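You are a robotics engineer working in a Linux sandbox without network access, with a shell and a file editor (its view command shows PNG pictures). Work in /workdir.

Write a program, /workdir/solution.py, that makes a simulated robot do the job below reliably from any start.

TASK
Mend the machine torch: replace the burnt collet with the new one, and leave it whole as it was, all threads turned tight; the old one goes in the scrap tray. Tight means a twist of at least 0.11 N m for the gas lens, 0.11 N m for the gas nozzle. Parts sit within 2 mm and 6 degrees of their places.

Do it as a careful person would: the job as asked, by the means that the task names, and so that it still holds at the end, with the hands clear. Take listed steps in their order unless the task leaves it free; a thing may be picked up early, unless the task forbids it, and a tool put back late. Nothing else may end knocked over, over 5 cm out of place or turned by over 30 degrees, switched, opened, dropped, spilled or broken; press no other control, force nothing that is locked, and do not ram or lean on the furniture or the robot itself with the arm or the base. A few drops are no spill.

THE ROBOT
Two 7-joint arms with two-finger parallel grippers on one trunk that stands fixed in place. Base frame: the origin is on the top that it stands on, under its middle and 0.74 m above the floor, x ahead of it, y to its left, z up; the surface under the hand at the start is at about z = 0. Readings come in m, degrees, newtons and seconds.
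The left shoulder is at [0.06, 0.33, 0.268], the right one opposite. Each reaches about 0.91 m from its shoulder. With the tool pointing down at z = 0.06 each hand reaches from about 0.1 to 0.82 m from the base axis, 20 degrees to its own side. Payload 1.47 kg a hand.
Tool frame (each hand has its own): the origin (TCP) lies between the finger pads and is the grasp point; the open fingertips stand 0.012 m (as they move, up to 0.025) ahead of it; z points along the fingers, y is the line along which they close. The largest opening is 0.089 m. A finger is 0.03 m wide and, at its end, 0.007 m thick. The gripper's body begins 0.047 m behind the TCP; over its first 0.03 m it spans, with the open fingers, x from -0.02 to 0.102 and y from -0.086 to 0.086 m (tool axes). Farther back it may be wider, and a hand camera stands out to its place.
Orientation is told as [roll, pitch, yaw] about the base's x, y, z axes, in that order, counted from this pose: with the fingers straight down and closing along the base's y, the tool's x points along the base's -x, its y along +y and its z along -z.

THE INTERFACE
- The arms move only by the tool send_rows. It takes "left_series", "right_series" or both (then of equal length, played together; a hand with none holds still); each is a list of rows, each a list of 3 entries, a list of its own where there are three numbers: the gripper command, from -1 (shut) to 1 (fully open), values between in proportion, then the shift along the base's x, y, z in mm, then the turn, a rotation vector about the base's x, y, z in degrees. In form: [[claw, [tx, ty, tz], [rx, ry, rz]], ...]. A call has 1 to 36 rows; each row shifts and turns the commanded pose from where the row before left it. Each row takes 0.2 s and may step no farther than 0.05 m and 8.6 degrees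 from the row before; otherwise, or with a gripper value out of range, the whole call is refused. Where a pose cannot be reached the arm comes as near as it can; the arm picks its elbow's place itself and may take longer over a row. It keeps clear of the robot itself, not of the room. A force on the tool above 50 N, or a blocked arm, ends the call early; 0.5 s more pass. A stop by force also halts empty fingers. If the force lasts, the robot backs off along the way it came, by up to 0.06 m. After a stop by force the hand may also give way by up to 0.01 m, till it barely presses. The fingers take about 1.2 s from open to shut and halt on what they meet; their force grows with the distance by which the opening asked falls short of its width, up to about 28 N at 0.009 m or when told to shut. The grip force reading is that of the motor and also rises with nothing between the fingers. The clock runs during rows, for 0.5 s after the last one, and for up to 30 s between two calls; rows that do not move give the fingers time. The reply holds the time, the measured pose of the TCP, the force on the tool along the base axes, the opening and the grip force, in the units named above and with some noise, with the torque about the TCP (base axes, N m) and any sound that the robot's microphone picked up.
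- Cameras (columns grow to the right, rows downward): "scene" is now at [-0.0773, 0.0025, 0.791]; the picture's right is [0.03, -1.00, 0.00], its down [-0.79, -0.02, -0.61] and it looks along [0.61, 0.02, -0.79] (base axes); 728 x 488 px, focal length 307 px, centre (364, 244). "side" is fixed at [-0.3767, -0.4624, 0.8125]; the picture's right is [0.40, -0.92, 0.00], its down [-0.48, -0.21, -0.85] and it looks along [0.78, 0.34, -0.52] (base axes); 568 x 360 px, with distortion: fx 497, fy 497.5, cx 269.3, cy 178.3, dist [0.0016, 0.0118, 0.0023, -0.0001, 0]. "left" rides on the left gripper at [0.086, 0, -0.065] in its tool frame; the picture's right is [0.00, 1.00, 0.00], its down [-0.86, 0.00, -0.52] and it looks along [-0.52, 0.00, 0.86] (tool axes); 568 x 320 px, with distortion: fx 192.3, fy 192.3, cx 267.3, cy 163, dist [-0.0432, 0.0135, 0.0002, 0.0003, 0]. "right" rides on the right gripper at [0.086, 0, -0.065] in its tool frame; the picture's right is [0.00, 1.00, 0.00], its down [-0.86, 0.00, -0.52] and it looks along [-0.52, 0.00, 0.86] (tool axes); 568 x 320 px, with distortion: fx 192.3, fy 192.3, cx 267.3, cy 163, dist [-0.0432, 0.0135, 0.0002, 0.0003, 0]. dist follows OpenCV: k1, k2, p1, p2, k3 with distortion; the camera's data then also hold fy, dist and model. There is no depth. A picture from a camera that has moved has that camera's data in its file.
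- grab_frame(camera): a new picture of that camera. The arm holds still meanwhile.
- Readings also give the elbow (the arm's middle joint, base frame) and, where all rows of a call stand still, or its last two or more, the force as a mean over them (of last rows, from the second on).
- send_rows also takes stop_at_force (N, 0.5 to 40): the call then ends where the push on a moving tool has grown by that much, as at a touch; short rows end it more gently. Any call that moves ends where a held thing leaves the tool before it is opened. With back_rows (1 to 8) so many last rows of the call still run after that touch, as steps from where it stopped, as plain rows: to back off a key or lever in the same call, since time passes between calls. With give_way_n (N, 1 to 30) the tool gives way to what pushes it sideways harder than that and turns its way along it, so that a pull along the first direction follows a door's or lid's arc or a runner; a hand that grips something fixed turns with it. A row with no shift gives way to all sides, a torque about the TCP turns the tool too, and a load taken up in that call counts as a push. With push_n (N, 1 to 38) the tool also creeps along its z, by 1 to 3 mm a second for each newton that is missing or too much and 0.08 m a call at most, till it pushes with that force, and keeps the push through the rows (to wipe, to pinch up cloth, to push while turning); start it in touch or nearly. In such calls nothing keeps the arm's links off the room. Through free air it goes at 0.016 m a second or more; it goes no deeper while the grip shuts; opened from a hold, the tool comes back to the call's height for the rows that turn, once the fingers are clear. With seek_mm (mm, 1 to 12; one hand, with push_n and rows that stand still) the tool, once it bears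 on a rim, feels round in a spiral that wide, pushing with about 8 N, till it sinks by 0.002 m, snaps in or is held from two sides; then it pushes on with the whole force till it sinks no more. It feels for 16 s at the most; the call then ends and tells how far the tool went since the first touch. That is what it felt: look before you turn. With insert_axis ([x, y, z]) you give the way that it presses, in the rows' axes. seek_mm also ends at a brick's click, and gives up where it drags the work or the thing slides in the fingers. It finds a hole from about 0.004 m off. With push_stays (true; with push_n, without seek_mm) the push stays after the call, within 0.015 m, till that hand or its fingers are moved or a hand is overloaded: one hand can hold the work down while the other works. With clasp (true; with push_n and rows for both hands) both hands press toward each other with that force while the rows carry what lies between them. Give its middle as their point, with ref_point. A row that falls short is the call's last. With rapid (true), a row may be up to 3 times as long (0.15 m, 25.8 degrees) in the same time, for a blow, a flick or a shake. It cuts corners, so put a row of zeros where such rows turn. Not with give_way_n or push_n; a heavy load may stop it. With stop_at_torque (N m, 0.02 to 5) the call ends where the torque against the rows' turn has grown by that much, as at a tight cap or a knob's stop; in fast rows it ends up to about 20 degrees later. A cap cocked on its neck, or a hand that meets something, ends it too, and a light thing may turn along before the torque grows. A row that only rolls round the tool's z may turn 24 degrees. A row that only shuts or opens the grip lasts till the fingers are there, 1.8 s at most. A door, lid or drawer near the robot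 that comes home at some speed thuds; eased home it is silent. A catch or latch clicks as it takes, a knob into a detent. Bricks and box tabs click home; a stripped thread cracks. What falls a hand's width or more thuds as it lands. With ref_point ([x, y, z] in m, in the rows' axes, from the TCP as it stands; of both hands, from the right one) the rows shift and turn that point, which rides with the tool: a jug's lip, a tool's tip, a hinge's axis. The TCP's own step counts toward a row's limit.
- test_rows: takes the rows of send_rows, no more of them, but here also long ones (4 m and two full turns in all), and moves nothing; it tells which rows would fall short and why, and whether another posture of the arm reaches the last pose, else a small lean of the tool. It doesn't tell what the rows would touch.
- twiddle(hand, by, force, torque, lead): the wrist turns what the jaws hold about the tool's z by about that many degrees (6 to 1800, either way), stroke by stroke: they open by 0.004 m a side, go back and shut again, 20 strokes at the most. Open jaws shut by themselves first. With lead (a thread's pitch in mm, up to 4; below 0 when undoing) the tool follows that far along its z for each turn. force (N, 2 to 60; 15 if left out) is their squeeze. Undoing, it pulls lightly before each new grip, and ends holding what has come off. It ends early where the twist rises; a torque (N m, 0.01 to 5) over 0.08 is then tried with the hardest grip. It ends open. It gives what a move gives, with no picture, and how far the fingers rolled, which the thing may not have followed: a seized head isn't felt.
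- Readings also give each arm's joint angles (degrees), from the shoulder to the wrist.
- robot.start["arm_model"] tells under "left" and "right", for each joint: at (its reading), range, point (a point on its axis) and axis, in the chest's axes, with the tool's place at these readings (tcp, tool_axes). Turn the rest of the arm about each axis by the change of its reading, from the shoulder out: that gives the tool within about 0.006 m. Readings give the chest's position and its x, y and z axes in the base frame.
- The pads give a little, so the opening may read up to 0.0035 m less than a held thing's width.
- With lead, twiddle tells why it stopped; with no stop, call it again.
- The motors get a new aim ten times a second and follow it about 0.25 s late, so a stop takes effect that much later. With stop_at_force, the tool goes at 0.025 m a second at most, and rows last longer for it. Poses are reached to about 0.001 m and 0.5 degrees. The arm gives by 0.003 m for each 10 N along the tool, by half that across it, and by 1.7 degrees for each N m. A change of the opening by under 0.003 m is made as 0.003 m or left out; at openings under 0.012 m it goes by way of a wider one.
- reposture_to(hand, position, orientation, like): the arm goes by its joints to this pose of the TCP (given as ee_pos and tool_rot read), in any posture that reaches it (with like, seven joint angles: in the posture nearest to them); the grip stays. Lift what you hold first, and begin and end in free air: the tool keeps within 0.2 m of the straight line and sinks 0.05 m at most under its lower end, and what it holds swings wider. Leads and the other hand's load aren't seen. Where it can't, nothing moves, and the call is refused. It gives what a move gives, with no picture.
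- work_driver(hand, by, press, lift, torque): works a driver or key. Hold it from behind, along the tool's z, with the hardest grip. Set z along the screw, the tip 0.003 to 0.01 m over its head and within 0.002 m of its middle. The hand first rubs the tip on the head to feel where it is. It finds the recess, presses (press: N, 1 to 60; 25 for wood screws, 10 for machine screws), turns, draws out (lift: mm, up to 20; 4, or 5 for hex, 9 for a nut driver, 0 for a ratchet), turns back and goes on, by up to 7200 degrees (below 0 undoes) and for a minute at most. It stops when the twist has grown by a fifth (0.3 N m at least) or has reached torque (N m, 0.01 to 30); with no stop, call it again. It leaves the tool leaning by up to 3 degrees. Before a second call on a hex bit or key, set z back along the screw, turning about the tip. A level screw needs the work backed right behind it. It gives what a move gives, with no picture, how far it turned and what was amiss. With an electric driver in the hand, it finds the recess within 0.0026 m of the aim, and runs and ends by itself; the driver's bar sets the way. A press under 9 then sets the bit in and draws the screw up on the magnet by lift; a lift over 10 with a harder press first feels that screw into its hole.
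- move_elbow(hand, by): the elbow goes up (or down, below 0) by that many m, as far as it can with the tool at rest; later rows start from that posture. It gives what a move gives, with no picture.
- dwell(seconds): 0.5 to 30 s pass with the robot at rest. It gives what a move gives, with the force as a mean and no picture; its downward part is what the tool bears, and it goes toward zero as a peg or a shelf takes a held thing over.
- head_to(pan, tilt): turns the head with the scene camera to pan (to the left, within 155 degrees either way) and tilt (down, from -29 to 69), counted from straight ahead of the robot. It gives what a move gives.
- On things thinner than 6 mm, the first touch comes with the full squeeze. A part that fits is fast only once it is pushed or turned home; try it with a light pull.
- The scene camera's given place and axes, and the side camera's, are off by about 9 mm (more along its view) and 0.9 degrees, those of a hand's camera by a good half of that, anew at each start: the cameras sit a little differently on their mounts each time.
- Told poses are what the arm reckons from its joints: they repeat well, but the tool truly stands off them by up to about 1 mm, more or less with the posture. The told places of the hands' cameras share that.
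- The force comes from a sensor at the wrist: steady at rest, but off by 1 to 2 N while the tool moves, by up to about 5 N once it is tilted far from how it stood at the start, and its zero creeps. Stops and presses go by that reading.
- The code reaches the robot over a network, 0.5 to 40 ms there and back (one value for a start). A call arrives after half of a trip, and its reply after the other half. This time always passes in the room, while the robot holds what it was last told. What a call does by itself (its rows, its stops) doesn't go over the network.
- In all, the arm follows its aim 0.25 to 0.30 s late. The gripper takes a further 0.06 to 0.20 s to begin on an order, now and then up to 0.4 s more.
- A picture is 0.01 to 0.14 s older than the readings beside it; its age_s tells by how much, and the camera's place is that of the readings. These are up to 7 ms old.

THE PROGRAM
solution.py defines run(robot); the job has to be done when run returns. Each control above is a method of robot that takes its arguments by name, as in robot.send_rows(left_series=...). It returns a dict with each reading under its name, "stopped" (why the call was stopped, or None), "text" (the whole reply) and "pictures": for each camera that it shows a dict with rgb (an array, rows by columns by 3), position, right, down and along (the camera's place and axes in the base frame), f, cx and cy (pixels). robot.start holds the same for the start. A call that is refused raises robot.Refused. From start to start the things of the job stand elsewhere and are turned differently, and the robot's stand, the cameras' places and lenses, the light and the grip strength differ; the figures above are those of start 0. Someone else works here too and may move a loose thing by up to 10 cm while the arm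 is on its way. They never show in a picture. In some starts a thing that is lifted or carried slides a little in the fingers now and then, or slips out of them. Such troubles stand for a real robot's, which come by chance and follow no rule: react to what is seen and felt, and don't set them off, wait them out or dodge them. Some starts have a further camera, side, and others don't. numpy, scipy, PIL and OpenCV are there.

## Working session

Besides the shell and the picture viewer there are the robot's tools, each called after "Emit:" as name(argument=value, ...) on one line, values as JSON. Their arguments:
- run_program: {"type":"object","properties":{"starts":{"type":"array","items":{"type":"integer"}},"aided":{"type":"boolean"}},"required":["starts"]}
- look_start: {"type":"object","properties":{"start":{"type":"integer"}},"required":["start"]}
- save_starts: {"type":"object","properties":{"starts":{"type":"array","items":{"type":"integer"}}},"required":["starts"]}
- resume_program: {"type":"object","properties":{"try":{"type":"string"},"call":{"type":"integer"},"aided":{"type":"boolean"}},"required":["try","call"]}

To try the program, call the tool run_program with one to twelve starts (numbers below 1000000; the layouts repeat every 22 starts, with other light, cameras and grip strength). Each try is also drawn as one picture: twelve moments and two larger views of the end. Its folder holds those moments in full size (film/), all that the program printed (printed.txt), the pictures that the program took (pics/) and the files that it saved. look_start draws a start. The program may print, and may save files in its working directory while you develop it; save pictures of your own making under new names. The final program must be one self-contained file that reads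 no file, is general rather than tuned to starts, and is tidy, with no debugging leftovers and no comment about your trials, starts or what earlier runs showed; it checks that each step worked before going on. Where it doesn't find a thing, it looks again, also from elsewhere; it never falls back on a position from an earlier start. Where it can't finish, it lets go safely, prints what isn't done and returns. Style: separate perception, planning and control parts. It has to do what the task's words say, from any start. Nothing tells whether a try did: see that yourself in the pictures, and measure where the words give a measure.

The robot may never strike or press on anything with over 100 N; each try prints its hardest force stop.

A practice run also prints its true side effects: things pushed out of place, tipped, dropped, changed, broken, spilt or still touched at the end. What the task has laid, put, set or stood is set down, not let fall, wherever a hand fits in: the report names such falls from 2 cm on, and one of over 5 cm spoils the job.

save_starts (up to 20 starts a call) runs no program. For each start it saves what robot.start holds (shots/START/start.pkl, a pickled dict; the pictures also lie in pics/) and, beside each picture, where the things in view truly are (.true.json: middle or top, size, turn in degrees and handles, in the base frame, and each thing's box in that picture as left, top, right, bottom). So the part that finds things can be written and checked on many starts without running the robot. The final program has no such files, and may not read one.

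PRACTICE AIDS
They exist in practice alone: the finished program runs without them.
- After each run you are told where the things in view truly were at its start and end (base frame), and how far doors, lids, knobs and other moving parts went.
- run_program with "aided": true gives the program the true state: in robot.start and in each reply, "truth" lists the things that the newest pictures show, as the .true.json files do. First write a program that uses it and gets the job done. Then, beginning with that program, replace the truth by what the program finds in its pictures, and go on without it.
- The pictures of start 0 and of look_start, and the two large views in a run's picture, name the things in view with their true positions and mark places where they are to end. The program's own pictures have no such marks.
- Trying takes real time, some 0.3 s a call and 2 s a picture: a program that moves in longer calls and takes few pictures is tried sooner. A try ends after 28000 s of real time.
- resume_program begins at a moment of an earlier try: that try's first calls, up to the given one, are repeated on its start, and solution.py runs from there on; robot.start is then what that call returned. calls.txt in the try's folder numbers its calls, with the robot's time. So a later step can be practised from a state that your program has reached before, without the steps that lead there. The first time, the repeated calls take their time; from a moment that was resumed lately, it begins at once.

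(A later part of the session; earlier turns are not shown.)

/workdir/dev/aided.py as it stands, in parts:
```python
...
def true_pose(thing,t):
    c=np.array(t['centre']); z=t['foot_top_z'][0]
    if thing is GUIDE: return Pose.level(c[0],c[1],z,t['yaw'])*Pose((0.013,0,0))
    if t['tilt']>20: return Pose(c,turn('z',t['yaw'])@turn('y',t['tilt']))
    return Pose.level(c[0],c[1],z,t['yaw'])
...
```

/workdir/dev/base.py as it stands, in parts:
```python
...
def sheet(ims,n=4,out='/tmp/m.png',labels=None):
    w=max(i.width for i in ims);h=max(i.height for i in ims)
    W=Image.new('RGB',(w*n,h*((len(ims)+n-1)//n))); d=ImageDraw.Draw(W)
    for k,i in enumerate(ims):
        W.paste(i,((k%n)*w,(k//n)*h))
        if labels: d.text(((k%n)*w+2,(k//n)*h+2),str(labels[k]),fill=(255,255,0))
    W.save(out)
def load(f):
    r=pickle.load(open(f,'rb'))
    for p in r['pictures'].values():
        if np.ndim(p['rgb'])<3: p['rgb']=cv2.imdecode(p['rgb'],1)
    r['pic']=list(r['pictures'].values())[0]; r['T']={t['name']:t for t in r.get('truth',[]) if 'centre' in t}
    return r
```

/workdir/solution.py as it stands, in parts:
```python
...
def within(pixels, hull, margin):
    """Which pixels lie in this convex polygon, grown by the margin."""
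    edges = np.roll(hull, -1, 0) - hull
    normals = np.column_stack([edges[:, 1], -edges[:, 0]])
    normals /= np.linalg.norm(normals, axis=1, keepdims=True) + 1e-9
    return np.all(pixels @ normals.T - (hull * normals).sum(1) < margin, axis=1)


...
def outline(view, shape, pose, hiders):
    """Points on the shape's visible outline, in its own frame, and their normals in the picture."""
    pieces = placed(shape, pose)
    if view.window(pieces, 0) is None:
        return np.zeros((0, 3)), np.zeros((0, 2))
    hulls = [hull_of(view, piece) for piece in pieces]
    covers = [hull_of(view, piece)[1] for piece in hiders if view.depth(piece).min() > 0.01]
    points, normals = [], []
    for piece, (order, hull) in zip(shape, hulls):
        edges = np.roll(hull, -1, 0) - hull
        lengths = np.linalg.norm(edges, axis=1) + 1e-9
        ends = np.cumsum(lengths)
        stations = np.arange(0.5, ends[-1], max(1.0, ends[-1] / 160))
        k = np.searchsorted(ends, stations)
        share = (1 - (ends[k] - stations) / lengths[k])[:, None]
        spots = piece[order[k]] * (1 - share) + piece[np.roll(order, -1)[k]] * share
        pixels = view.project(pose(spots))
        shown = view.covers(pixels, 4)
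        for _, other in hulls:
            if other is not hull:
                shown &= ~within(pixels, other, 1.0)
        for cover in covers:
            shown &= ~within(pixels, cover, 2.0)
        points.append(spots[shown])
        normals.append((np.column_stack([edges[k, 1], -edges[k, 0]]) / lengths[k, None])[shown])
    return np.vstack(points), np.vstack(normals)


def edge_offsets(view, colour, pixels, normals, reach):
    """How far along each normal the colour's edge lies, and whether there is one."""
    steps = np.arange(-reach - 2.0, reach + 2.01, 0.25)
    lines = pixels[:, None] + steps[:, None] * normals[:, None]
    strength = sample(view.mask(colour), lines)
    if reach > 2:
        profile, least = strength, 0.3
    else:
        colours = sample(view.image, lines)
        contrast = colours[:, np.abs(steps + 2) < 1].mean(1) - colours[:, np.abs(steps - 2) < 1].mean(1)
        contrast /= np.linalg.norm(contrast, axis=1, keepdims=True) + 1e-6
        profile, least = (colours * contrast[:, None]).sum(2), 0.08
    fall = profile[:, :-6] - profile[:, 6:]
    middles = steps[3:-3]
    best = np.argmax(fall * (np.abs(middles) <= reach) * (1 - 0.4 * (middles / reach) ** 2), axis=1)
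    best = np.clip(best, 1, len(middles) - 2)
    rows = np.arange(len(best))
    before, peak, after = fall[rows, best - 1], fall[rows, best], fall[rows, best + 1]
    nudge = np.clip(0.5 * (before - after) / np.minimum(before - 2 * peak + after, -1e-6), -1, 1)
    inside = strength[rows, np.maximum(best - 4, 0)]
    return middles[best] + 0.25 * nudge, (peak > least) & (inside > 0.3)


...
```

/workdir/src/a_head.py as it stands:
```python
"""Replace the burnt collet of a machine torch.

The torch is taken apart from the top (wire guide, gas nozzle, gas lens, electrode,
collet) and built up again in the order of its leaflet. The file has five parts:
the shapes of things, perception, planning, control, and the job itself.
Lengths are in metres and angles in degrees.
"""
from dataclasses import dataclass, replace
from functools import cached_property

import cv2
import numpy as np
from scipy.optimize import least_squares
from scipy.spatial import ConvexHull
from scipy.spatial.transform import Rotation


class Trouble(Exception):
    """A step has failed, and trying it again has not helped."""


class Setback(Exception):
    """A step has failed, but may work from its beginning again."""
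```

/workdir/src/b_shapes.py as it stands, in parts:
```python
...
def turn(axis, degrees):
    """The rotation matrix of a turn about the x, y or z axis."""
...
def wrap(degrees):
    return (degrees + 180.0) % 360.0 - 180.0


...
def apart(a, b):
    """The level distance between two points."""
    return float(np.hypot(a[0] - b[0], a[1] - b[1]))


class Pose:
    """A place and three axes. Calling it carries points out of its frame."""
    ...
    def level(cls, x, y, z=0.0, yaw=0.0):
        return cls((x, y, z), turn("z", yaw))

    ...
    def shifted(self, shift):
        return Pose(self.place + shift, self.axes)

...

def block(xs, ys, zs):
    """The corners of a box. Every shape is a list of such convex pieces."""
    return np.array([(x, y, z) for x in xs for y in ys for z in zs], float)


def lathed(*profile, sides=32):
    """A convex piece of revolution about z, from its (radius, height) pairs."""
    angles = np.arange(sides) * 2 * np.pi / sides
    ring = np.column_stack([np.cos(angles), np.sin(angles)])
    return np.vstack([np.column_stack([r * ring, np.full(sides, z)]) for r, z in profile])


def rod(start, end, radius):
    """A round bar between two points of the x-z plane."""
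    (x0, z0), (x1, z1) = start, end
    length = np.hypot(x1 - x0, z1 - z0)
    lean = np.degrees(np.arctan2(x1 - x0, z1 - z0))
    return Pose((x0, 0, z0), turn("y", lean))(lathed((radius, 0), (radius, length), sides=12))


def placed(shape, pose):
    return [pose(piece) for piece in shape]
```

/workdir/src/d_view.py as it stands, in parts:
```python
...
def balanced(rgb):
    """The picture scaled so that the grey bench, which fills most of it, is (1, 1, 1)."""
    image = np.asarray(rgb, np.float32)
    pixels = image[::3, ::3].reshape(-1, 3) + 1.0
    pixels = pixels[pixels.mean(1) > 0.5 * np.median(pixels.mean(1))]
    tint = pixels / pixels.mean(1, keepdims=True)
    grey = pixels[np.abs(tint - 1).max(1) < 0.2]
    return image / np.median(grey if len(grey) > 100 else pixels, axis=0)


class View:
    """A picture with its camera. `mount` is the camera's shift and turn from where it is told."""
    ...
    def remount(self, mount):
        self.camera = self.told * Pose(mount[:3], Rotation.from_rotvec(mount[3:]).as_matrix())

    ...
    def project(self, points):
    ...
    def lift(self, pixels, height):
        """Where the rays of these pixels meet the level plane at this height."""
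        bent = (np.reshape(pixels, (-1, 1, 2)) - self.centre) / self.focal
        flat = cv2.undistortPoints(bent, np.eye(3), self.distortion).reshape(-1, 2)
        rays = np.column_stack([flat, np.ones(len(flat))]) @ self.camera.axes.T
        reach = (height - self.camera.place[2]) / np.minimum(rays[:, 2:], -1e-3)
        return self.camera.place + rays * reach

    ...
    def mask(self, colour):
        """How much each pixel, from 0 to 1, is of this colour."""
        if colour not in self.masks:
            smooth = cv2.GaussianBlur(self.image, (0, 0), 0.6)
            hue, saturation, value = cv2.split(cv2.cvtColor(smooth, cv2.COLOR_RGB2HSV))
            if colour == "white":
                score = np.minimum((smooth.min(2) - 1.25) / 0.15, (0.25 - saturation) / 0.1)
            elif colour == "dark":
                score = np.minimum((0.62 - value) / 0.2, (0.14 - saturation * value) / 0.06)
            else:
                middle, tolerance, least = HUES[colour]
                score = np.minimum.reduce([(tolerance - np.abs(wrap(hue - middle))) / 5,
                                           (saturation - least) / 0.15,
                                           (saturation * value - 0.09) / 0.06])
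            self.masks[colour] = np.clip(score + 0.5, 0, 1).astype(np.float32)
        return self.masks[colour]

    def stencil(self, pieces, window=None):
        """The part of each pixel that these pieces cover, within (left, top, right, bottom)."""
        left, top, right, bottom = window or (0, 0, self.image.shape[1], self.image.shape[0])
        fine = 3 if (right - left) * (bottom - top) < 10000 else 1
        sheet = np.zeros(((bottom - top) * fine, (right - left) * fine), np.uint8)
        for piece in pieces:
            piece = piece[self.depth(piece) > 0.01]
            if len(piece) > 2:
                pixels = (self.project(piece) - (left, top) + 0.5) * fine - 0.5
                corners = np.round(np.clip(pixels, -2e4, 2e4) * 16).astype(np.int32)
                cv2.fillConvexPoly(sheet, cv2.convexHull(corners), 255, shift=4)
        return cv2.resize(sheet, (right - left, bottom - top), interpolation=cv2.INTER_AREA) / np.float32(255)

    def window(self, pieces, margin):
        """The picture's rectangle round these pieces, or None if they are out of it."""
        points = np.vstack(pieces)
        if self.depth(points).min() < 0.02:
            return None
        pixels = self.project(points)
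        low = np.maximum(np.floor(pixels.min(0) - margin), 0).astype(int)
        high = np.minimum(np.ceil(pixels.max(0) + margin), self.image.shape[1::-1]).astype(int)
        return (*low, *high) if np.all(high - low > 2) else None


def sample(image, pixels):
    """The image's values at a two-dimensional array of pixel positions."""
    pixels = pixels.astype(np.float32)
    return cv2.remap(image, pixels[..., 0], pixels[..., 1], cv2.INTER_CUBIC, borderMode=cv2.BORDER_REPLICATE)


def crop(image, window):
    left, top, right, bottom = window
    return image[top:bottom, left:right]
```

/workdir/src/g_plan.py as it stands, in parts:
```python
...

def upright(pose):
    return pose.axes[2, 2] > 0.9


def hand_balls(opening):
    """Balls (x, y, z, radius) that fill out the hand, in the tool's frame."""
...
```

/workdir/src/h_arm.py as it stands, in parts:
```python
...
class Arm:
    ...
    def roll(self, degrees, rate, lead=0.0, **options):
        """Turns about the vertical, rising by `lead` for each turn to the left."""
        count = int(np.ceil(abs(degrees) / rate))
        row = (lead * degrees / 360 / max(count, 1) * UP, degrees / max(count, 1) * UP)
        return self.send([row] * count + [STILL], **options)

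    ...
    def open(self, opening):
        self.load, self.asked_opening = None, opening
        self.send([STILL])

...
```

View /tmp/m.png

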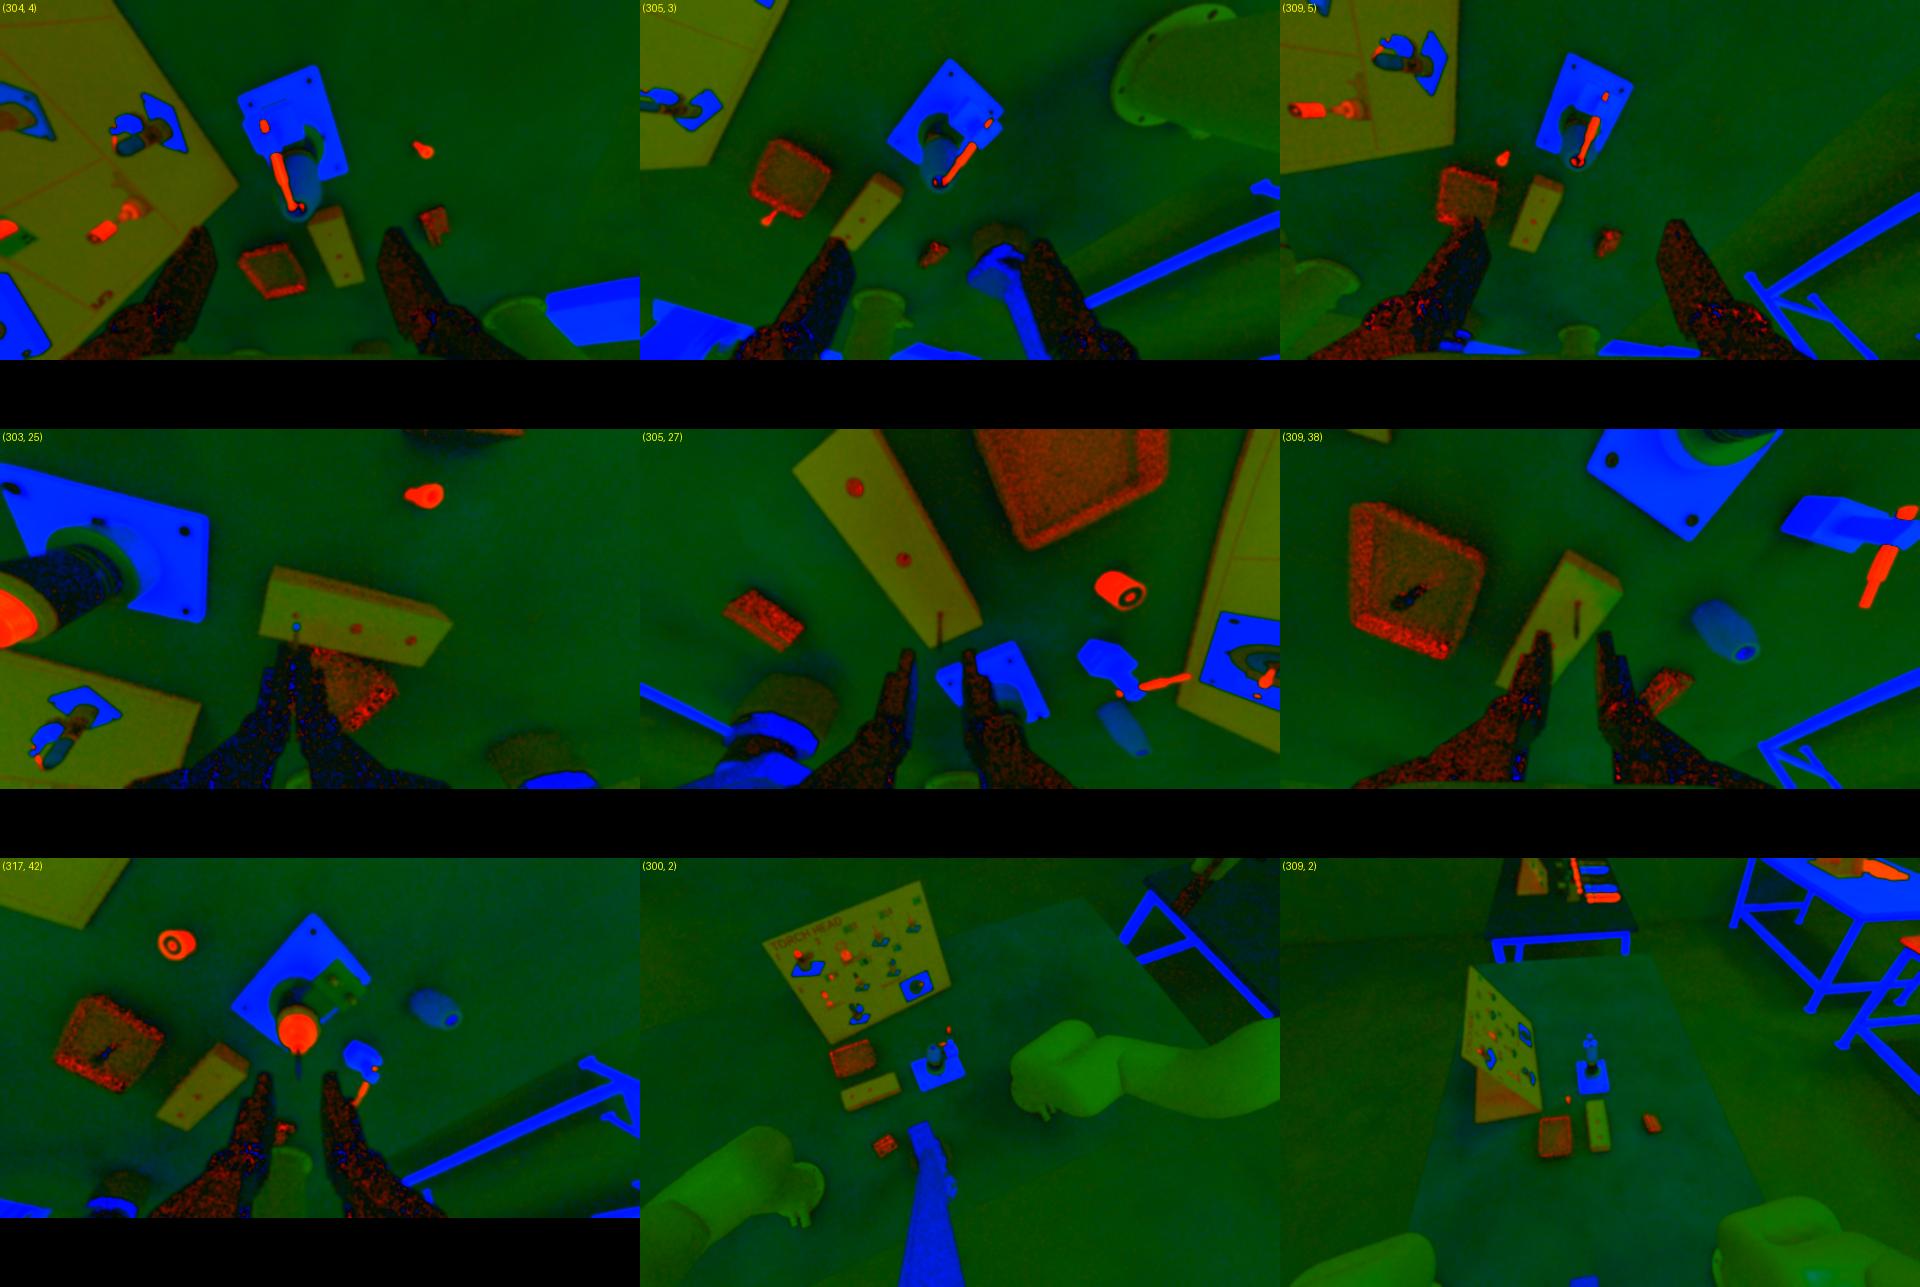

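```bash
cd /workdir; cp -r src dev/src_v1; cat > src/c_things.py <<'E'
def disc(radius, x, z):
    return lathed((radius, z), sides=16) + (x, 0, 0)


@dataclass(frozen=True, eq=False)
class Thing:
    """A thing in its own frame: the origin in the middle of its foot, z up."""
    name: str
    painted: dict           # its pieces by their colour, the main colour first
    plain: tuple = ()       # pieces whose colour tells nothing
    marks: dict = field(default_factory=dict)   # flat patches on its top, by their colour
    symmetry: float = 360   # the turn after which it looks the same; 0 if it is round

    @property
    def colour(self):
        return next(iter(self.painted))

    @cached_property
    def shape(self):
        return [piece for pieces in self.painted.values() for piece in pieces] + list(self.plain)

    @cached_property
    def middle(self):
        points = np.vstack(self.painted[self.colour])
        return (points.min(0) + points.max(0)) / 2

    @cached_property
    def height(self):
        return float(np.vstack(self.shape)[:, 2].max())

    @cached_property
    def faces(self):
        return [np.unique(ConvexHull(piece).equations.round(6), axis=0) for piece in self.shape]

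    def distance(self, points):
        """How far each point of its own frame lies outside it, never overstated."""
        return np.min([(points @ faces[:, :3].T + faces[:, 3]).max(1) for faces in self.faces], axis=0)


@dataclass(frozen=True, eq=False)
class Part(Thing):
    """A thing that belongs on the torch."""
    symmetry: float = 0
    seat: tuple = ()        # its origin in the torch's frame
    width: float = 0.0      # between the fingers
    pinch: float = 0.0      # the fingertips' height over its foot in an upright grasp
    entry: float = 0.0      # how far over its seat it is free to move sideways
    thread: float = 0.0     # the length of its thread


THREAD_PITCH = 0.0015
COLLET = [lathed((0.0031, 0), (0.0043, 0.0012), (0.0043, 0.021)), lathed((0.0064, 0.021), (0.0064, 0.031))]
GUIDE = Part("wire guide",
             {"blue": [block((-0.012, 0.012), (-0.018, 0.018), (0, 0.026)),
                       block((-0.0044, 0.0059), (-0.005, 0.005), (0.026, 0.056))],
              "brass": [rod((-0.005, 0.0527), (-0.0235, 0.061), 0.003)]},
             (rod((0.013, 0.0445), (0.006, 0.0477), 0.003), rod((-0.0235, 0.061), (-0.0385, 0.068), 0.002)),
             symmetry=360, seat=(0.047, 0, 0.085), width=0.036, pinch=0.010, entry=0.017)
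NOZZLE = Part("gas nozzle", {"pink": [lathed((0.018, 0), (0.018, 0.0374), (0.0105, 0.054))]},
              seat=(0, 0, 0.091), width=0.036, pinch=0.011, entry=0.062, thread=0.0045)
LENS = Part("gas lens", {"brass": [lathed((0.011, 0), (0.011, 0.026))]},
            seat=(0, 0, 0.099), width=0.022, pinch=0.006, entry=0.054, thread=0.0045)
ELECTRODE = Part("electrode",
                 {"steel": [lathed((0.002, 0.005), (0.002, 0.033), sides=12),
                            lathed((0.002, 0.033), (0.002, 0.060), (0.0003, 0.067), sides=12)],
                  "blue": [lathed((0.002, 0), (0.002, 0.005), sides=12)]},
                 seat=(0, 0, 0.085), width=0.004, pinch=0.040, entry=0.032)
OLD_COLLET = Part("burnt collet", {"dark": COLLET}, seat=(0, 0, 0.086), width=0.0127, pinch=0.0225, entry=0.020)
NEW_COLLET = Part("new collet", {"copper": COLLET}, seat=(0, 0, 0.086), width=0.0127, pinch=0.0225, entry=0.020)

# The torch without its loose parts, on its plate; x points to the wire guide's bracket.
TORCH = Thing("torch",
              {"blue": [np.vstack([block((-0.060, 0.070), (-0.045, 0.045), (0, 0.0104)),
                                   block((-0.0584, 0.0684), (-0.0434, 0.0434), (0.012,))])],
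               "brass": [lathed((0.014, 0.091), (0.014, 0.098)), lathed((0.008, 0.098), (0.008, 0.106))]},
              (lathed((0.028, 0.012), (0.028, 0.036)), lathed((0.019, 0.036), (0.019, 0.091)),
               block((0.015, 0.060), (-0.013, 0.013), (0.068, 0.078)),
               block((0.034, 0.060), (-0.019, 0.019), (0.078, 0.085))))
HOLDER = Thing("spares holder", {"cream": [block((-0.075, 0.075), (-0.025, 0.025), (0, 0.030))]},
               marks={"dark": [disc(0.003, 0.05, 0.030), disc(0.005, 0, 0.030), disc(0.005, -0.05, 0.030)]})
TRAY = Thing("scrap tray",
             {"red": [block((-0.060, 0.060), (-0.045, 0.045), (0, 0.004)),
                      *(block((0.056 * side, 0.060 * side), (-0.045, 0.045), (0, 0.025)) for side in (-1, 1)),
                      *(block((-0.060, 0.060), (0.041 * side, 0.045 * side), (0, 0.025)) for side in (-1, 1))]},
             symmetry=180)
SLOTTED_BLOCK = Thing("slotted block", {"red": [block((-0.028, 0.028), (-0.020, 0.020), (0, 0.026))]}, symmetry=180)
LEAFLET = Thing("leaflet",
                {"cream": [np.vstack([block((-0.21, 0.21), (-0.096, -0.093), (0,)),
                                      block((-0.21, 0.21), (0.09, 0.093), (0.265,))]),
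                           block((-0.21, 0.21), (-0.093, 0.096), (0, 0.003))]})
HEAD_POST = Thing("head post", {"dark": [lathed((0.065, 0), (0.065, 0.02), sides=12),
                                         lathed((0.035, 0), (0.035, 0.8), sides=12)]})
ARM_FOOT = Thing("arm's foot", {"white": [lathed((0.07, 0), (0.07, 0.2), sides=12)]})


E
sed -i 's/from dataclasses import dataclass, replace/from dataclasses import dataclass, field, replace/' src/a_head.py
python3 - <<'E'
p='/workdir/src/d_view.py'; s=open(p).read()
s=s.replace('''    grey = pixels[np.abs(tint - 1).max(1) < 0.2]
    return image / np.median(grey if len(grey) > 100 else pixels, axis=0)
''','''    grey = np.abs(tint - 1).max(1) < 0.2
    if np.count_nonzero(grey) > 100:
        pixels = pixels[grey & (tint[:, 2] >= np.median(tint[grey, 2]))]
    return image / np.median(pixels, axis=0)
''')
old=s[s.index('            if colour == "white":'):s.index('            else:\n                middle')]
new='''            if colour == "cream":
                red, green, blue = cv2.split(cv2.GaussianBlur(self.image, (0, 0), 0.9) + 0.02)
                score = np.minimum.reduce([((np.minimum(red, green) - blue) / green - 0.045) / 0.03,
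                                           (0.25 - saturation) / 0.1, (value - 0.5) / 0.2])
            elif colour == "dark":
                score = np.minimum((0.55 - value) / 0.2, (0.14 - saturation * value) / 0.06)
            elif colour == "steel":
                around = cv2.morphologyEx(value, cv2.MORPH_CLOSE, np.ones((13, 13), np.uint8))
                score = np.minimum((0.78 - value / (around + 0.01)) / 0.2, (0.14 - saturation * value) / 0.06)
'''
s=s.replace(old,new); open(p,'w').write(s)
E
cat > src/e_fit.py <<'E'
def pieces_of(things):
    return [piece for thing, pose in things.items() for piece in placed(thing.shape, pose)]


def patches_of(thing):
    """Its (colour, pieces) pairs, with the flat marks last."""
    return [*thing.painted.items(), *thing.marks.items()]


def hiding(view, piece, others):
    """Those of the other pieces that may hide some of this one from the camera, which is above them all."""
    away = (piece.mean(0) - view.camera.place) * (1, 1, 0)
    low, far = piece[:, 2].min() + 0.0005, (piece @ away).max()
    return [other for other in others if other[:, 2].max() > low and (other @ away).min() < far]


def unlike(thing, pieces, pose):
    """The thing's pieces other than these, placed."""
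    return placed([piece for piece in thing.shape if not any(piece is own for own in pieces)], pose)


def likeness(view, thing, pose, others, slack=0.0):
    """How well the thing's colours fill its silhouette and end there, within `slack` of this pose.

    Returns the likeness from 0 to 1, the weight that it deserves, and where the thing fits best.
    """
    middle = pose(thing.middle)
    depth = view.depth(middle)
    reach = int(np.ceil(slack * view.focal[0] / max(depth, 0.05)))
    frame = view.window(placed(thing.shape, pose), 4, whole=True)
    if frame is None or not view.covers(view.project(middle)[0], -reach - 10):
        return 0.0, 0.0, pose
    wide = np.add(frame, (-reach, -reach, reach, reach))
    inside = crop(np.ones(view.image.shape[:2], np.float32), wide)
    neighbours = [piece for other in others.items() for piece in view.showing(*other, wide)]
    scores, weights = [], []
    for colour, pieces in patches_of(thing):
        shape, covers, own = placed(pieces, pose), list(view.own), []
        for piece in shape:
            covers += hiding(view, piece, neighbours)
            own += hiding(view, piece, unlike(thing, pieces, pose))
        covers += [piece for other, at in others.items() for piece in placed(other.painted.get(colour, ()), at)]
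        free = inside * (1 - view.stencil(list({id(piece): piece for piece in covers}.values()), wide))
        bare = 1 - view.stencil(own, frame)
        drawn = view.stencil(shape, frame)
        around = cv2.dilate(drawn, np.ones((7, 7), np.uint8)) * bare
        drawn, seen = drawn * bare, crop(view.mask(colour), wide) * free
        shared, due, found = (cv2.matchTemplate(a, b, cv2.TM_CCORR)
                              for a, b in ((seen, drawn), (free, drawn), (seen, around)))
        scores.append(shared / (due + found - shared + 1.0))
        weights.append(np.sqrt(np.clip(due, 0, 400)) * (1.0 if not weights else 0.5))
        if len(weights) == 1:
            shown = due / (drawn.sum() + 1e-6)
    total = np.sum(weights, axis=0) + 1e-6
    score = np.sum(np.multiply(scores, weights), axis=0) / total
    offsets = np.hypot(*(np.indices(score.shape) - reach)) / max(reach, 1)
    row, column = np.unravel_index(np.argmax(score * np.minimum(2 * shown, 1) - 0.05 * offsets), score.shape)
    best = view.lift(view.project(middle) + (column - reach, row - reach), middle[2])[0]
    weight = weights[0][row, column] / 20 * np.clip(2 * shown[row, column] - 0.4, 0, 1)
    return float(score[row, column]), float(weight), pose.shifted(best - middle)


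def within(pixels, hull, margin):
    """Which pixels lie in this convex polygon, grown by the margin."""
    edges = np.roll(hull, -1, 0) - hull
    normals = np.column_stack([edges[:, 1], -edges[:, 0]])
    normals /= np.linalg.norm(normals, axis=1, keepdims=True) + 1e-9
    return np.all(pixels @ normals.T - (hull * normals).sum(1) < margin, axis=1)


def hull_of(view, piece):
    pixels = view.project(piece)
    order = cv2.convexHull(pixels.astype(np.float32), returnPoints=False)[:, 0]
    return order, pixels[order]


def outline(view, shape, pose, others):
    """Points on the shape's visible outline, in its own frame, and their normals in the picture."""
    pieces = placed(shape, pose)
    if view.window(pieces, 0) is None:
        return np.zeros((0, 3)), np.zeros((0, 2))
    hulls = [hull_of(view, piece) for piece in pieces]
    points, normals = [], []
    for piece, there, (order, hull) in zip(shape, pieces, hulls):
        edges = np.roll(hull, -1, 0) - hull
        lengths = np.linalg.norm(edges, axis=1) + 1e-9
        ends = np.cumsum(lengths)
        stations = np.arange(0.5, ends[-1], max(1.0, ends[-1] / 160))
        k = np.searchsorted(ends, stations)
        share = (1 - (ends[k] - stations) / lengths[k])[:, None]
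        spots = piece[order[k]] * (1 - share) + piece[np.roll(order, -1)[k]] * share
        facing = np.column_stack([edges[k, 1], -edges[k, 0]]) / lengths[k, None]
        pixels = view.project(pose(spots))
        shown = view.covers(pixels, 4)
        for _, other in hulls:
            if other is not hull:
                shown &= ~within(pixels + 0.7 * facing, other, 0.0)
        for cover in hiding(view, there, others) + view.own:
            if view.depth(cover).min() > 0.01:
                shown &= ~within(pixels + facing, hull_of(view, cover)[1], 1.0)
        points.append(spots[shown])
        normals.append(facing[shown])
    return np.vstack(points), np.vstack(normals)


def edge_offsets(view, colour, pixels, normals, reach):
    """How far along each normal the colour's edge lies, and whether there is one."""
    steps = np.arange(-reach - 2.0, reach + 2.01, 0.25)
    lines = pixels[:, None] + steps[:, None] * normals[:, None]
    strength = sample(view.mask(colour), lines)
    if reach > 2:
        profile, least = strength, 0.3
    else:
        colours = sample(view.image, lines)
        contrast = colours[:, np.abs(steps + 2) < 1].mean(1) - colours[:, np.abs(steps - 2) < 1].mean(1)
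        contrast /= np.linalg.norm(contrast, axis=1, keepdims=True) + 1e-6
        profile, least = (colours * contrast[:, None]).sum(2), 0.08
    fall = profile[:, :-6] - profile[:, 6:]
    middles = steps[3:-3]
    best = np.argmax(fall * (np.abs(middles) <= reach) * (1 - 0.4 * (middles / reach) ** 2), axis=1)
    best = np.clip(best, 1, len(middles) - 2)
    rows = np.arange(len(best))
    before, peak, after = fall[rows, best - 1], fall[rows, best], fall[rows, best + 1]
    nudge = np.clip(0.5 * (before - after) / np.minimum(before - 2 * peak + after, -1e-6), -1, 1)
    inside = strength[rows, np.maximum(best - 4, 0)]
    return middles[best] + 0.25 * nudge, (peak > least) & (inside > 0.3)


def fit_outlines(views, poses, spread, others, reaches=(3, 1.5, 1.5), mount=None):
    """The unknowns that lay the outlines of some things on the edges in the views.

    `poses` makes those things' poses from the unknowns, and `mount` the cameras' mount;
    `spread` is how far each unknown may stray from zero. Also returns the share of the
    outlines that found their edge.
    """
    spread = np.array(spread, float)
    patches = [(thing, *patch) for thing in poses(0 * spread) for patch in patches_of(thing)]
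    state = np.zeros(len(spread) + len(patches))  # the unknowns, then how much blur swells each patch

    def settle(state):
        values = spread * state[:len(spread)]
        for view in views if mount else ():
            view.remount(mount(values))
        return values, poses(values)

    def misses(state, matches):
        at = settle(state)[1]
        return np.concatenate([((view.project(at[patches[k][0]](points)) - edges) * normals).sum(1)
                               + 0.5 * state[len(spread) + k] for view, k, points, normals, edges in matches])

    share = 0.0
    for reach in reaches:
        at, matches, total = settle(state)[1], [], 0
        for k, (thing, colour, shape) in enumerate(patches):
            rest = {other: pose for other, pose in {**others, **at}.items() if other is not thing}
            covers = pieces_of(rest) + unlike(thing, shape, at[thing])
            for view in views:
                points, normals = outline(view, shape, at[thing], covers)
                if len(points):
                    pixels = view.project(at[thing](points))
                    offsets, found = edge_offsets(view, colour, pixels, normals, reach)
                    edges = pixels + offsets[:, None] * normals
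                    matches.append((view, k, points[found], normals[found], edges[found]))
                    total += len(points)
        if sum(len(match[2]) for match in matches) < 10:
            return settle(state)[0], 0.0

        def cost(state):
            gaps = misses(state, matches) / (0.2 * reach)
            return np.concatenate([np.sign(gaps) * np.sqrt(np.log1p(gaps ** 2)), state])

        state = least_squares(cost, state, method="lm", max_nfev=12 * (len(state) + 1)).x
        share = np.count_nonzero(np.abs(misses(state, matches)) < 0.7) / total
    return settle(state)[0], share


E
python3 - <<'E'
p='/workdir/src/d_view.py'; s=open(p).read()
old=s[s.index('    def window(self'):s.index('def sample(')]
new='''    def window(self, pieces, margin, whole=False):
        """The rectangle round these pieces, `whole` or cut to the picture; None if they are out of it."""
        points = np.vstack(pieces)
        if self.depth(points).min() < 0.02:
            return None
        pixels, size = self.project(points), np.array(self.image.shape[1::-1])
        low, high = np.floor(pixels.min(0) - margin).astype(int), np.ceil(pixels.max(0) + margin).astype(int)
        if np.any(np.minimum(high, size) - np.maximum(low, 0) < 3):
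            return None
        border = size // 4 if whole else 0
        return (*np.maximum(low, -border), *np.minimum(high, size + border))

    def showing(self, thing, pose, window):
        """The thing's pieces, placed, if any of it may fall in this window."""
        pieces = placed(thing.shape, pose)
        pixels = self.project(np.vstack(pieces))
        return pieces if np.all(pixels.max(0) > window[:2]) and np.all(pixels.min(0) < window[2:]) else []


'''
s=s.replace(old,new)
old=s[s.index('def crop('):]
new='''def crop(image, window):
    """This rectangle of the image, with zeros where it reaches beyond it."""
    left, top, right, bottom = window
    shift = np.float32([[1, 0, -left], [0, 1, -top]])
    return cv2.warpAffine(image, shift, (int(right - left), int(bottom - top)), flags=cv2.INTER_NEAREST)


'''
s=s.replace(old,new); open(p,'w').write(s)
E
cat > src/f_eyes.py <<'E'
def finger_pieces(tool, opening):
    """The fingers and their links, as the hand's own camera sees them."""
    tip = 0.0255 - 0.013 * (opening / 0.0887) ** 2
    pieces = []
    for side in (-1, 1):
        def slab(half, near, far, zs):
            return block((-half, half), (side * (opening / 2 + near), side * (opening / 2 + far)), tip - np.array(zs))
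        pieces += [slab(0.0115, 0, 0.007, (0, 0.02)), slab(0.015, 0, 0.0135, (0.018, 0.045)),
                   np.vstack([slab(0.016, 0.002, 0.022, (0.04,)), slab(0.02, 0.002, 0.05, (0.075,))])]
    return placed(pieces, tool)
E
cat > /tmp/a.py <<'E'
exec(open('/workdir/dev/base.py').read())
exec(open('/workdir/dev/aided.py').read().split('class Eyes')[0])
d='/workdir/runs/020_start304'
def hv(k,mount=None):
    r=load(f'{d}/v{k:03d}.pkl'); tool=Pose(*r['tool']); v=View(r['pic'],mount,finger_pieces(tool,r['opening'])); v.r=r; v.tool=tool; return v
views=[hv(k) for k in range(3,8)]
T=views[0].r['T']; torch=Pose.level(*T['gas nozzle']['centre'][:2],0,T['wire guide']['yaw'])
def poses(u):
    t=torch*Pose.level(u[6],u[7],0,u[8]); return {TORCH:t,NOZZLE:t*Pose(NOZZLE.seat),GUIDE:t*Pose(GUIDE.seat)}
t0=time.time()
u,share=fit_outlines(views,poses,[.006]*3+[.012]*3+[.01,.01,4],{},(7,5,3,1.5,1.5),lambda u:u[:6]); print(u,share,time.time()-t0)
pickle.dump(u,open('/tmp/u304.pkl','wb'))
ims=[]
def draw(v,pieces,win,s):
    im=Image.fromarray(np.clip(crop(v.image,win)**0.6*140,0,255).astype('uint8')); im=im.resize((im.width*s,im.height*s),Image.BICUBIC); D=ImageDraw.Draw(im)
    for p in pieces:
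        h=(hull_of(v,p)[1]-win[:2]+.5)*s; D.line([tuple(a) for a in h]+[tuple(h[0])],fill=(0,255,0))
    return im
for k in (5,13,14,20,25,35):
    v=hv(k,u[:6]); ims.append(draw(v,v.own,np.array((107,150,427,320)),2))
sheet(ims,3)
E
python3 /tmp/a.py
```

```text
[ 0.0024  0.002  -0.0061  0.0087  0.002   0.0021  0.     -0.0002 -0.3067] 0.8034321372854915 1.1903977394104004
```

View /tmp/m.png

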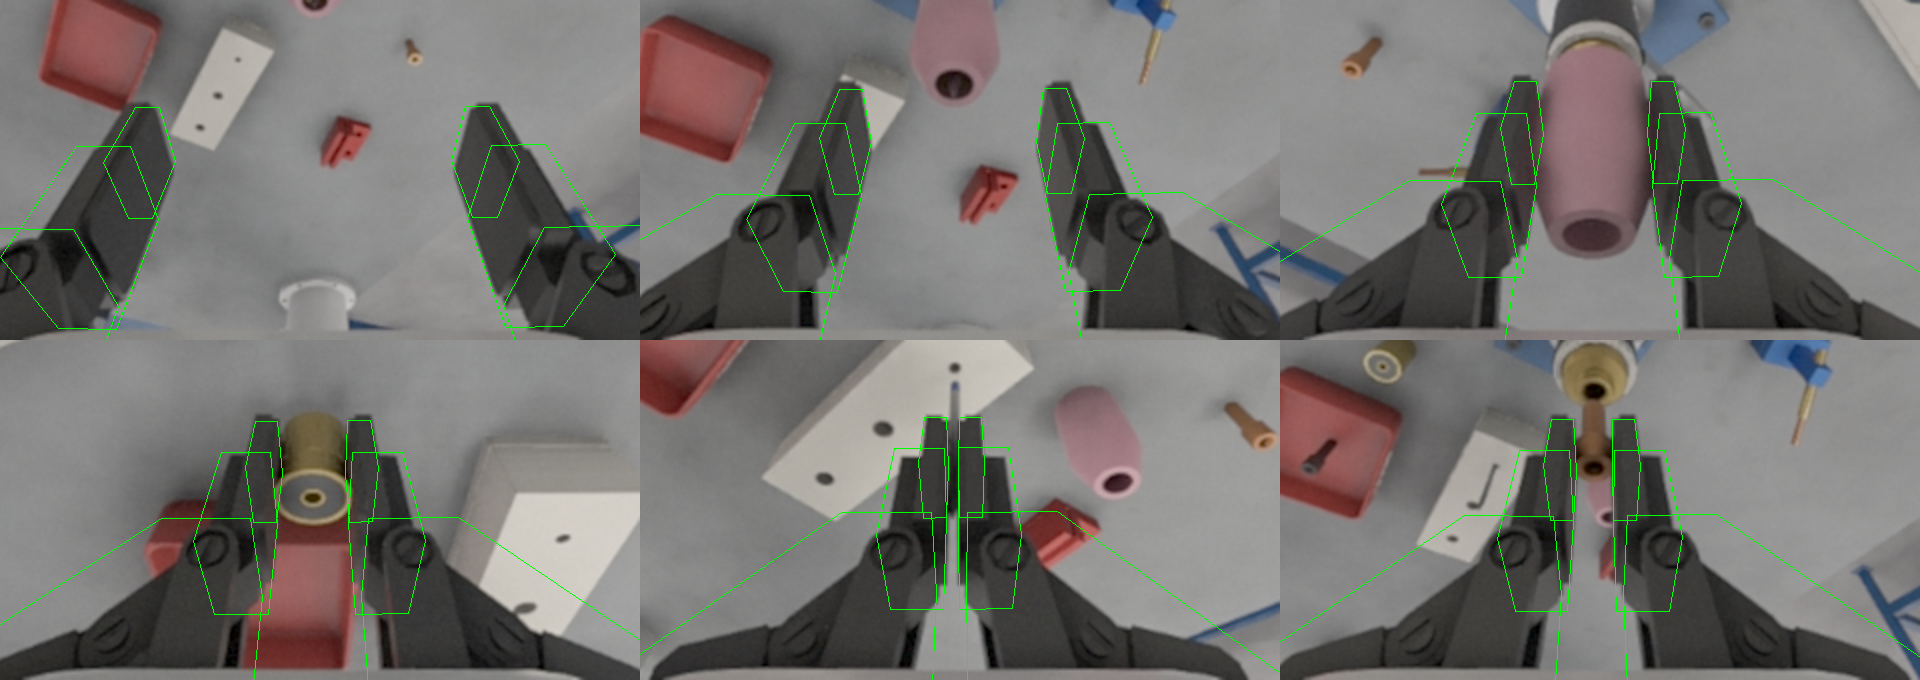

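```bash
cd /workdir; cat > src/f_eyes.py <<'E'
def finger_pieces(tool, opening):
    """The fingers and their links, as the hand's own camera sees them."""
    tip = 0.0255 - 0.013 * (opening / 0.0887) ** 2

    def slab(side, half, near, far, *backs):
        return block((-half, half), side * (opening / 2 + np.array([near, far])), tip - np.array(backs))

    return [tool(piece) for side in (-1, 1) for piece in (
        slab(side, 0.0125, 0, 0.007, 0, 0.02), slab(side, 0.0145, 0, 0.0125, 0.019, 0.045),
        np.vstack([slab(side, 0.015, 0.002, 0.014, 0.04), slab(side, 0.02, 0.002, 0.034, 0.075)]))]


def limb(start, end, radius):
    corners = block(*[(-0.8 * radius, 0.8 * radius)] * 3)
    return np.vstack([corners + start, corners + end])


def without(things, *left_out):
    return {thing: pose for thing, pose in things.items() if thing not in left_out}


def agreement(views, thing, pose, others, slack):
    """The likeness over all the views that show the thing, and the pose that they agree on."""
    scores, weights, poses = zip(*(likeness(view, thing, pose, others, slack) for view in views))
    say = np.multiply(weights, np.power(scores, 4)) / np.square([view.depth(pose.place) for view in views]) + 1e-9
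    place = np.average([found.place for found in poses], axis=0, weights=say)
    return float(np.dot(scores, weights) / (np.sum(weights) + 0.02)), Pose(place, pose.axes)


def find(views, thing, others, near, radius, rests=(Pose(),), least=0.55):
    """Where the thing is within the radius, resting in one of these ways; None if it isn't seen."""
    area = ConvexHull(np.vstack(thing.painted[thing.colour])).area / 4
    guesses = []
    for rest in rests:
        turns = range(0, 360, 15) if not upright(rest) else range(0, int(thing.symmetry) or 1, 10)
        middle, tried = rest(thing.middle), []
        for view in views:
            for pixel, size in view.blobs(thing.colour):
                spot = view.lift(pixel, middle[2])[0]
                due = area * (view.focal[0] / max(view.depth(spot), 0.03)) ** 2
                if apart(spot, near) > radius or not 0.2 < size / due < 4:
                    continue
                if any(apart(spot, other) < 0.2 * np.sqrt(area) for other in tried):
                    continue
                poses = [Pose(spot, turn("z", yaw)) * rest.shifted(-middle) for yaw in turns]
                score, _, pose = max((likeness(view, thing, pose, others, 0.25 * np.sqrt(area)) for pose in poses),
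                                     key=lambda result: result[0] * min(3 * result[1], 1))
                if score > least - 0.1:
                    guesses.append(pose)
                    tried += [spot] if score > 0.75 else []
    results = [agreement(views, thing, pose, others, 0.008) for pose in guesses]
    score, pose = max(results, key=lambda result: result[0], default=(0.0, None))
    return pose if score > least else None


def measure(views, thing, pose, others, reaches=(3, 1.5, 1.5)):
    """The pose of a thing on a level support, fitted to its outline; also the share of the outline found."""
    turning = 5.0 if thing.symmetry or not upright(pose) else 1e-6

    def poses(change):
        return {thing: Pose(pose.place + (*change[:2], 0), turn("z", change[2]) @ pose.axes)}

    change, share = fit_outlines(views, poses, (0.005, 0.005, turning), others, reaches)
    return poses(change)[thing], share


WHOLE_TORCH = Thing("torch", {"pink": placed(NOZZLE.shape, Pose(NOZZLE.seat)),
                              "blue": TORCH.painted["blue"] + placed(GUIDE.painted["blue"], Pose(GUIDE.seat))},
                    (*TORCH.plain, *placed(GUIDE.shape[2:], Pose(GUIDE.seat))))
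E
python3 - <<'E'
p='/workdir/src/d_view.py'; s=open(p).read()
s=s.replace('''    def stencil(self''','''    def blobs(self, colour):
        """The middle and the area of each patch of this colour."""
        _, _, sizes, middles = cv2.connectedComponentsWithStats((self.mask(colour) > 0.5).astype(np.uint8))
        return [(middle, area) for middle, area in zip(middles[1:], sizes[1:, cv2.CC_STAT_AREA]) if area > 3]

    def stencil(self''')
open(p,'w').write(s)
p='/workdir/src/g_plan.py'; s=open(p).read()
s=s.replace('''def upright(pose):
    return pose.axes[2, 2] > 0.9


''','')
open(p,'w').write(s)
p='/workdir/src/b_shapes.py'; s=open(p).read()
s=s.replace('''def block(xs''','''def upright(pose):
    return pose.axes[2, 2] > 0.9


def block(xs''')
open(p,'w').write(s)
E
cat > dev/harn.py <<'E'
exec(open('/workdir/dev/base.py').read())
exec(open('/workdir/dev/aided.py').read().split('class Eyes')[0])
import sys
RUNS=sorted(glob.glob('/workdir/runs/018_start*')+glob.glob('/workdir/runs/020_start*'))
THINGS=[HOLDER,TRAY,SLOTTED_BLOCK,LEAFLET,NEW_COLLET,OLD_COLLET,ELECTRODE,LENS,NOZZLE,GUIDE]
BYNAME={t.name:t for t in THINGS}
def hv(d,k,mount=None):
    r=load(f'{d}/v{k:03d}.pkl')
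    if 'tool' in r:
        tool=Pose(*r['tool']); v=View(r['pic'],mount,finger_pieces(tool,r['opening'])); v.tool=tool
    else: v=View(r['pic'],mount)
    v.r=r; v.side=list(r['pictures'])[0]; v.k=k; return v
def draw(v,pieces,win,s,gam=0.6):
    win=np.array(win); im=Image.fromarray(np.clip(crop(v.image,win)**gam*140,0,255).astype('uint8')); im=im.resize((int(im.width*s),int(im.height*s)),Image.BICUBIC); D=ImageDraw.Draw(im)
    for p in pieces:
        h=(hull_of(v,p)[1]-win[:2]+.5)*s; D.line([tuple(a) for a in h]+[tuple(h[0])],fill=(0,255,0))
    return im
def around(v,p,h): c=v.project(p)[0].astype(int); return (c[0]-h,c[1]-h,c[0]+h,c[1]+h)
def err(a,b): return np.round([*(1000*(a.place-b.place)[:2]),wrap(a.yaw-b.yaw)],1)
E
cat > /tmp/a.py <<'E'
exec(open('/workdir/dev/harn.py').read())
for d in RUNS:
    sc=[hv(d,1),hv(d,2)]; hs=[hv(d,k) for k in range(3,8)]; T={}
    for v in sc+hs: T.update(v.r['T'])
    tt=Pose.level(*T['gas nozzle']['centre'][:2],0,T['wire guide']['yaw'])
    t0=time.time(); a=find(sc[:1],WHOLE_TORCH,{},(0,0),1.0); b=find(sc[1:],WHOLE_TORCH,{},(0,0),1.0); t1=time.time()
    l=b and find(sc[1:],LEAFLET,{WHOLE_TORCH:b},b.place,0.6); t2=time.time()
    print(d[-3:],a and err(a,tt),b and err(b,tt),b and round(likeness(sc[1],WHOLE_TORCH,b,{})[0],2),'leaf',l and err(l,true_pose(LEAFLET,T['leaflet'])),l and round(likeness(sc[1],LEAFLET,l,{})[0],2),'%.1f %.1f'%(t1-t0,t2-t1))
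E
python3 /tmp/a.py
```

```text
Traceback (most recent call last):
  File "/tmp/a.py", line 6, in <module>
    t0=time.time(); a=find(sc[:1],WHOLE_TORCH,{},(0,0),1.0); b=find(sc[1:],WHOLE_TORCH,{},(0,0),1.0); t1=time.time()
                      ~~~~^^^^^^^^^^^^^^^^^^^^^^^^^^^^^^^^^
  File "solution", line 566, in find
  File "solution", line 566, in <genexpr>
  File "solution", line 387, in likeness
  File "solution", line 302, in stencil
ValueError: The truth value of an array with more than one element is ambiguous. Use a.any() or a.all()
```

```bash
cd /workdir; python3 - <<'E'
p='/workdir/src/d_view.py'; s=open(p).read()
s=s.replace('''    def stencil(self, pieces, window=None):''','''    def stencil(self, pieces, window):''').replace('''window or (0, 0, self.image.shape[1], self.image.shape[0])''','window')
open(p,'w').write(s)
E
python3 /tmp/a.py
```

```text
223 [ 9.5 13.7  0. ] [10.7 14.   0. ] 0.82 leaf [   2.3   68.6 -164. ] 0.7 0.4 0.2
225 [  4.2 -12.1   0. ] [  1.7 -14.9   0. ] 0.87 leaf [ 95.4 -32.7 173. ] 0.71 0.5 0.3
226 [-1.2 -7.7  0. ] [-1. -7.  0.] 0.84 leaf [  -3.    37.5 -165. ] 0.76 0.4 0.2
229 [ 6.7 -2.5  5. ] [ 8.6 -2.4  5. ] 0.8 leaf [  60.6   46.3 -157. ] 0.7 0.4 0.3
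231 [  8.1 -11.    0. ] [  7.8 -11.8   0. ] 0.84 leaf [   9.9   35.5 -167. ] 0.74 0.4 0.2
233 [-9.3 -8.3  0. ] [-11.6  -8.2   0. ] 0.8 leaf None None 0.4 0.2
234 [-4.4  0.8  0. ] [-5.9  3.4  0. ] 0.88 leaf [ 97.3 -15.1 161. ] 0.76 0.5 0.3
235 None None None leaf None None 0.0 0.0
236 [-25.3  18.7   0. ] [-22.9  19.7   0. ] 0.81 leaf [ -23.4   50.9 -169. ] 0.71 0.4 0.3
237 [-4.9 -4.4  5. ] [-4.2 -4.4  5. ] 0.84 leaf [  -4.4   19.  -175. ] 0.72 0.4 0.3
239 [-10.8   8.2   0. ] [-8.4 12.5  0. ] 0.86 leaf [116.   -6.9 166. ] 0.78 0.5 0.3
240 [-14.6  -9.3   0. ] [-15.6  -8.1   0. ] 0.84 leaf [  15.3    7.1 -180. ] 0.6 0.4 0.3
300 [-10.2   7.8   0. ] [-8.4  5.   0. ] 0.84 leaf [ 94.1 -17.6 161. ] 0.76 0.4 0.3
301 [ 4.8 15.7  0. ] [ 5.4 12.1  0. ] 0.61 leaf [ 11.1 -48.7 164. ] 0.73 0.4 0.2
302 [  2.1 -15.    0. ] [ -4.1 -13.2   0. ] 0.82 leaf [  -6.3   22.5 -169. ] 0.72 0.3 0.2
303 [-4.1  5.6  5. ] [-4.9  3.1  5. ] 0.85 leaf [ -14.1   30.  -175. ] 0.65 0.4 0.3
304 [2.4 5.8 0. ] [2.3 3.9 0. ] 0.82 leaf [  14.3   36.1 -174. ] 0.72 0.4 0.2
305 [  4.3 -10.5   0. ] [-7.6 -6.9  0. ] 0.87 leaf [ 74.7 -24.9 176. ] 0.74 0.4 0.3
306 [23.5 20.6  0. ] [26.3 17.6  0. ] 0.83 leaf [  22.   57. -170.] 0.75 0.4 0.2
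307 [ 3.6 17.4  0. ] [ 3. 18.  0.] 0.79 leaf [  10.3   76.5 -153. ] 0.74 0.4 0.2
308 [15.   7.4  0. ] [14.8  8.4  0. ] 0.81 leaf [  -0.9   49.3 -161. ] 0.74 0.3 0.2
309 [-17.2  10.2   0. ] [-16.4   9.8   0. ] 0.81 leaf [   2.8   35.2 -176. ] 0.61 0.4 0.3
310 [4.3 5.  0. ] [7.7 4.1 0. ] 0.9 leaf [137.9 -33.1 164. ] 0.75 0.4 0.3
317 [-11.6  -2.8  -5. ] [-17.2  -2.4  -5. ] 0.84 leaf [  27.6   31.3 -157. ] 0.75 0.4 0.3
```

```bash
cd /workdir; cat > /tmp/a.py <<'E'
exec(open('/workdir/dev/harn.py').read())
ims=[]
for s in (302,303,301,300,317,309):
    d=f'/workdir/runs/020_start{s}'; v=hv(d,2); T=v.r['T']; tt=Pose.level(*T['gas nozzle']['centre'][:2],0,T['wire guide']['yaw'])
    b=find([v],WHOLE_TORCH,{},(0,0),1.0); v.remount(np.r_[(tt.place-b.place)@v.camera.axes,0,0,0])
    p=true_pose(LEAFLET,T['leaflet']); print(T['leaflet'],likeness(v,LEAFLET,p,{},0.02)[:2])
    ims.append(draw(v,placed(LEAFLET.shape,p),around(v,p(LEAFLET.middle),130),2.3))
sheet(ims,3)
E
python3 /tmp/a.py
```

```text
Traceback (most recent call last):
  File "/tmp/a.py", line 6, in <module>
    p=true_pose(LEAFLET,T['leaflet']); print(T['leaflet'],likeness(v,LEAFLET,p,{},0.02)[:2])
                        ~^^^^^^^^^^^
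KeyError: 'leaflet'
```

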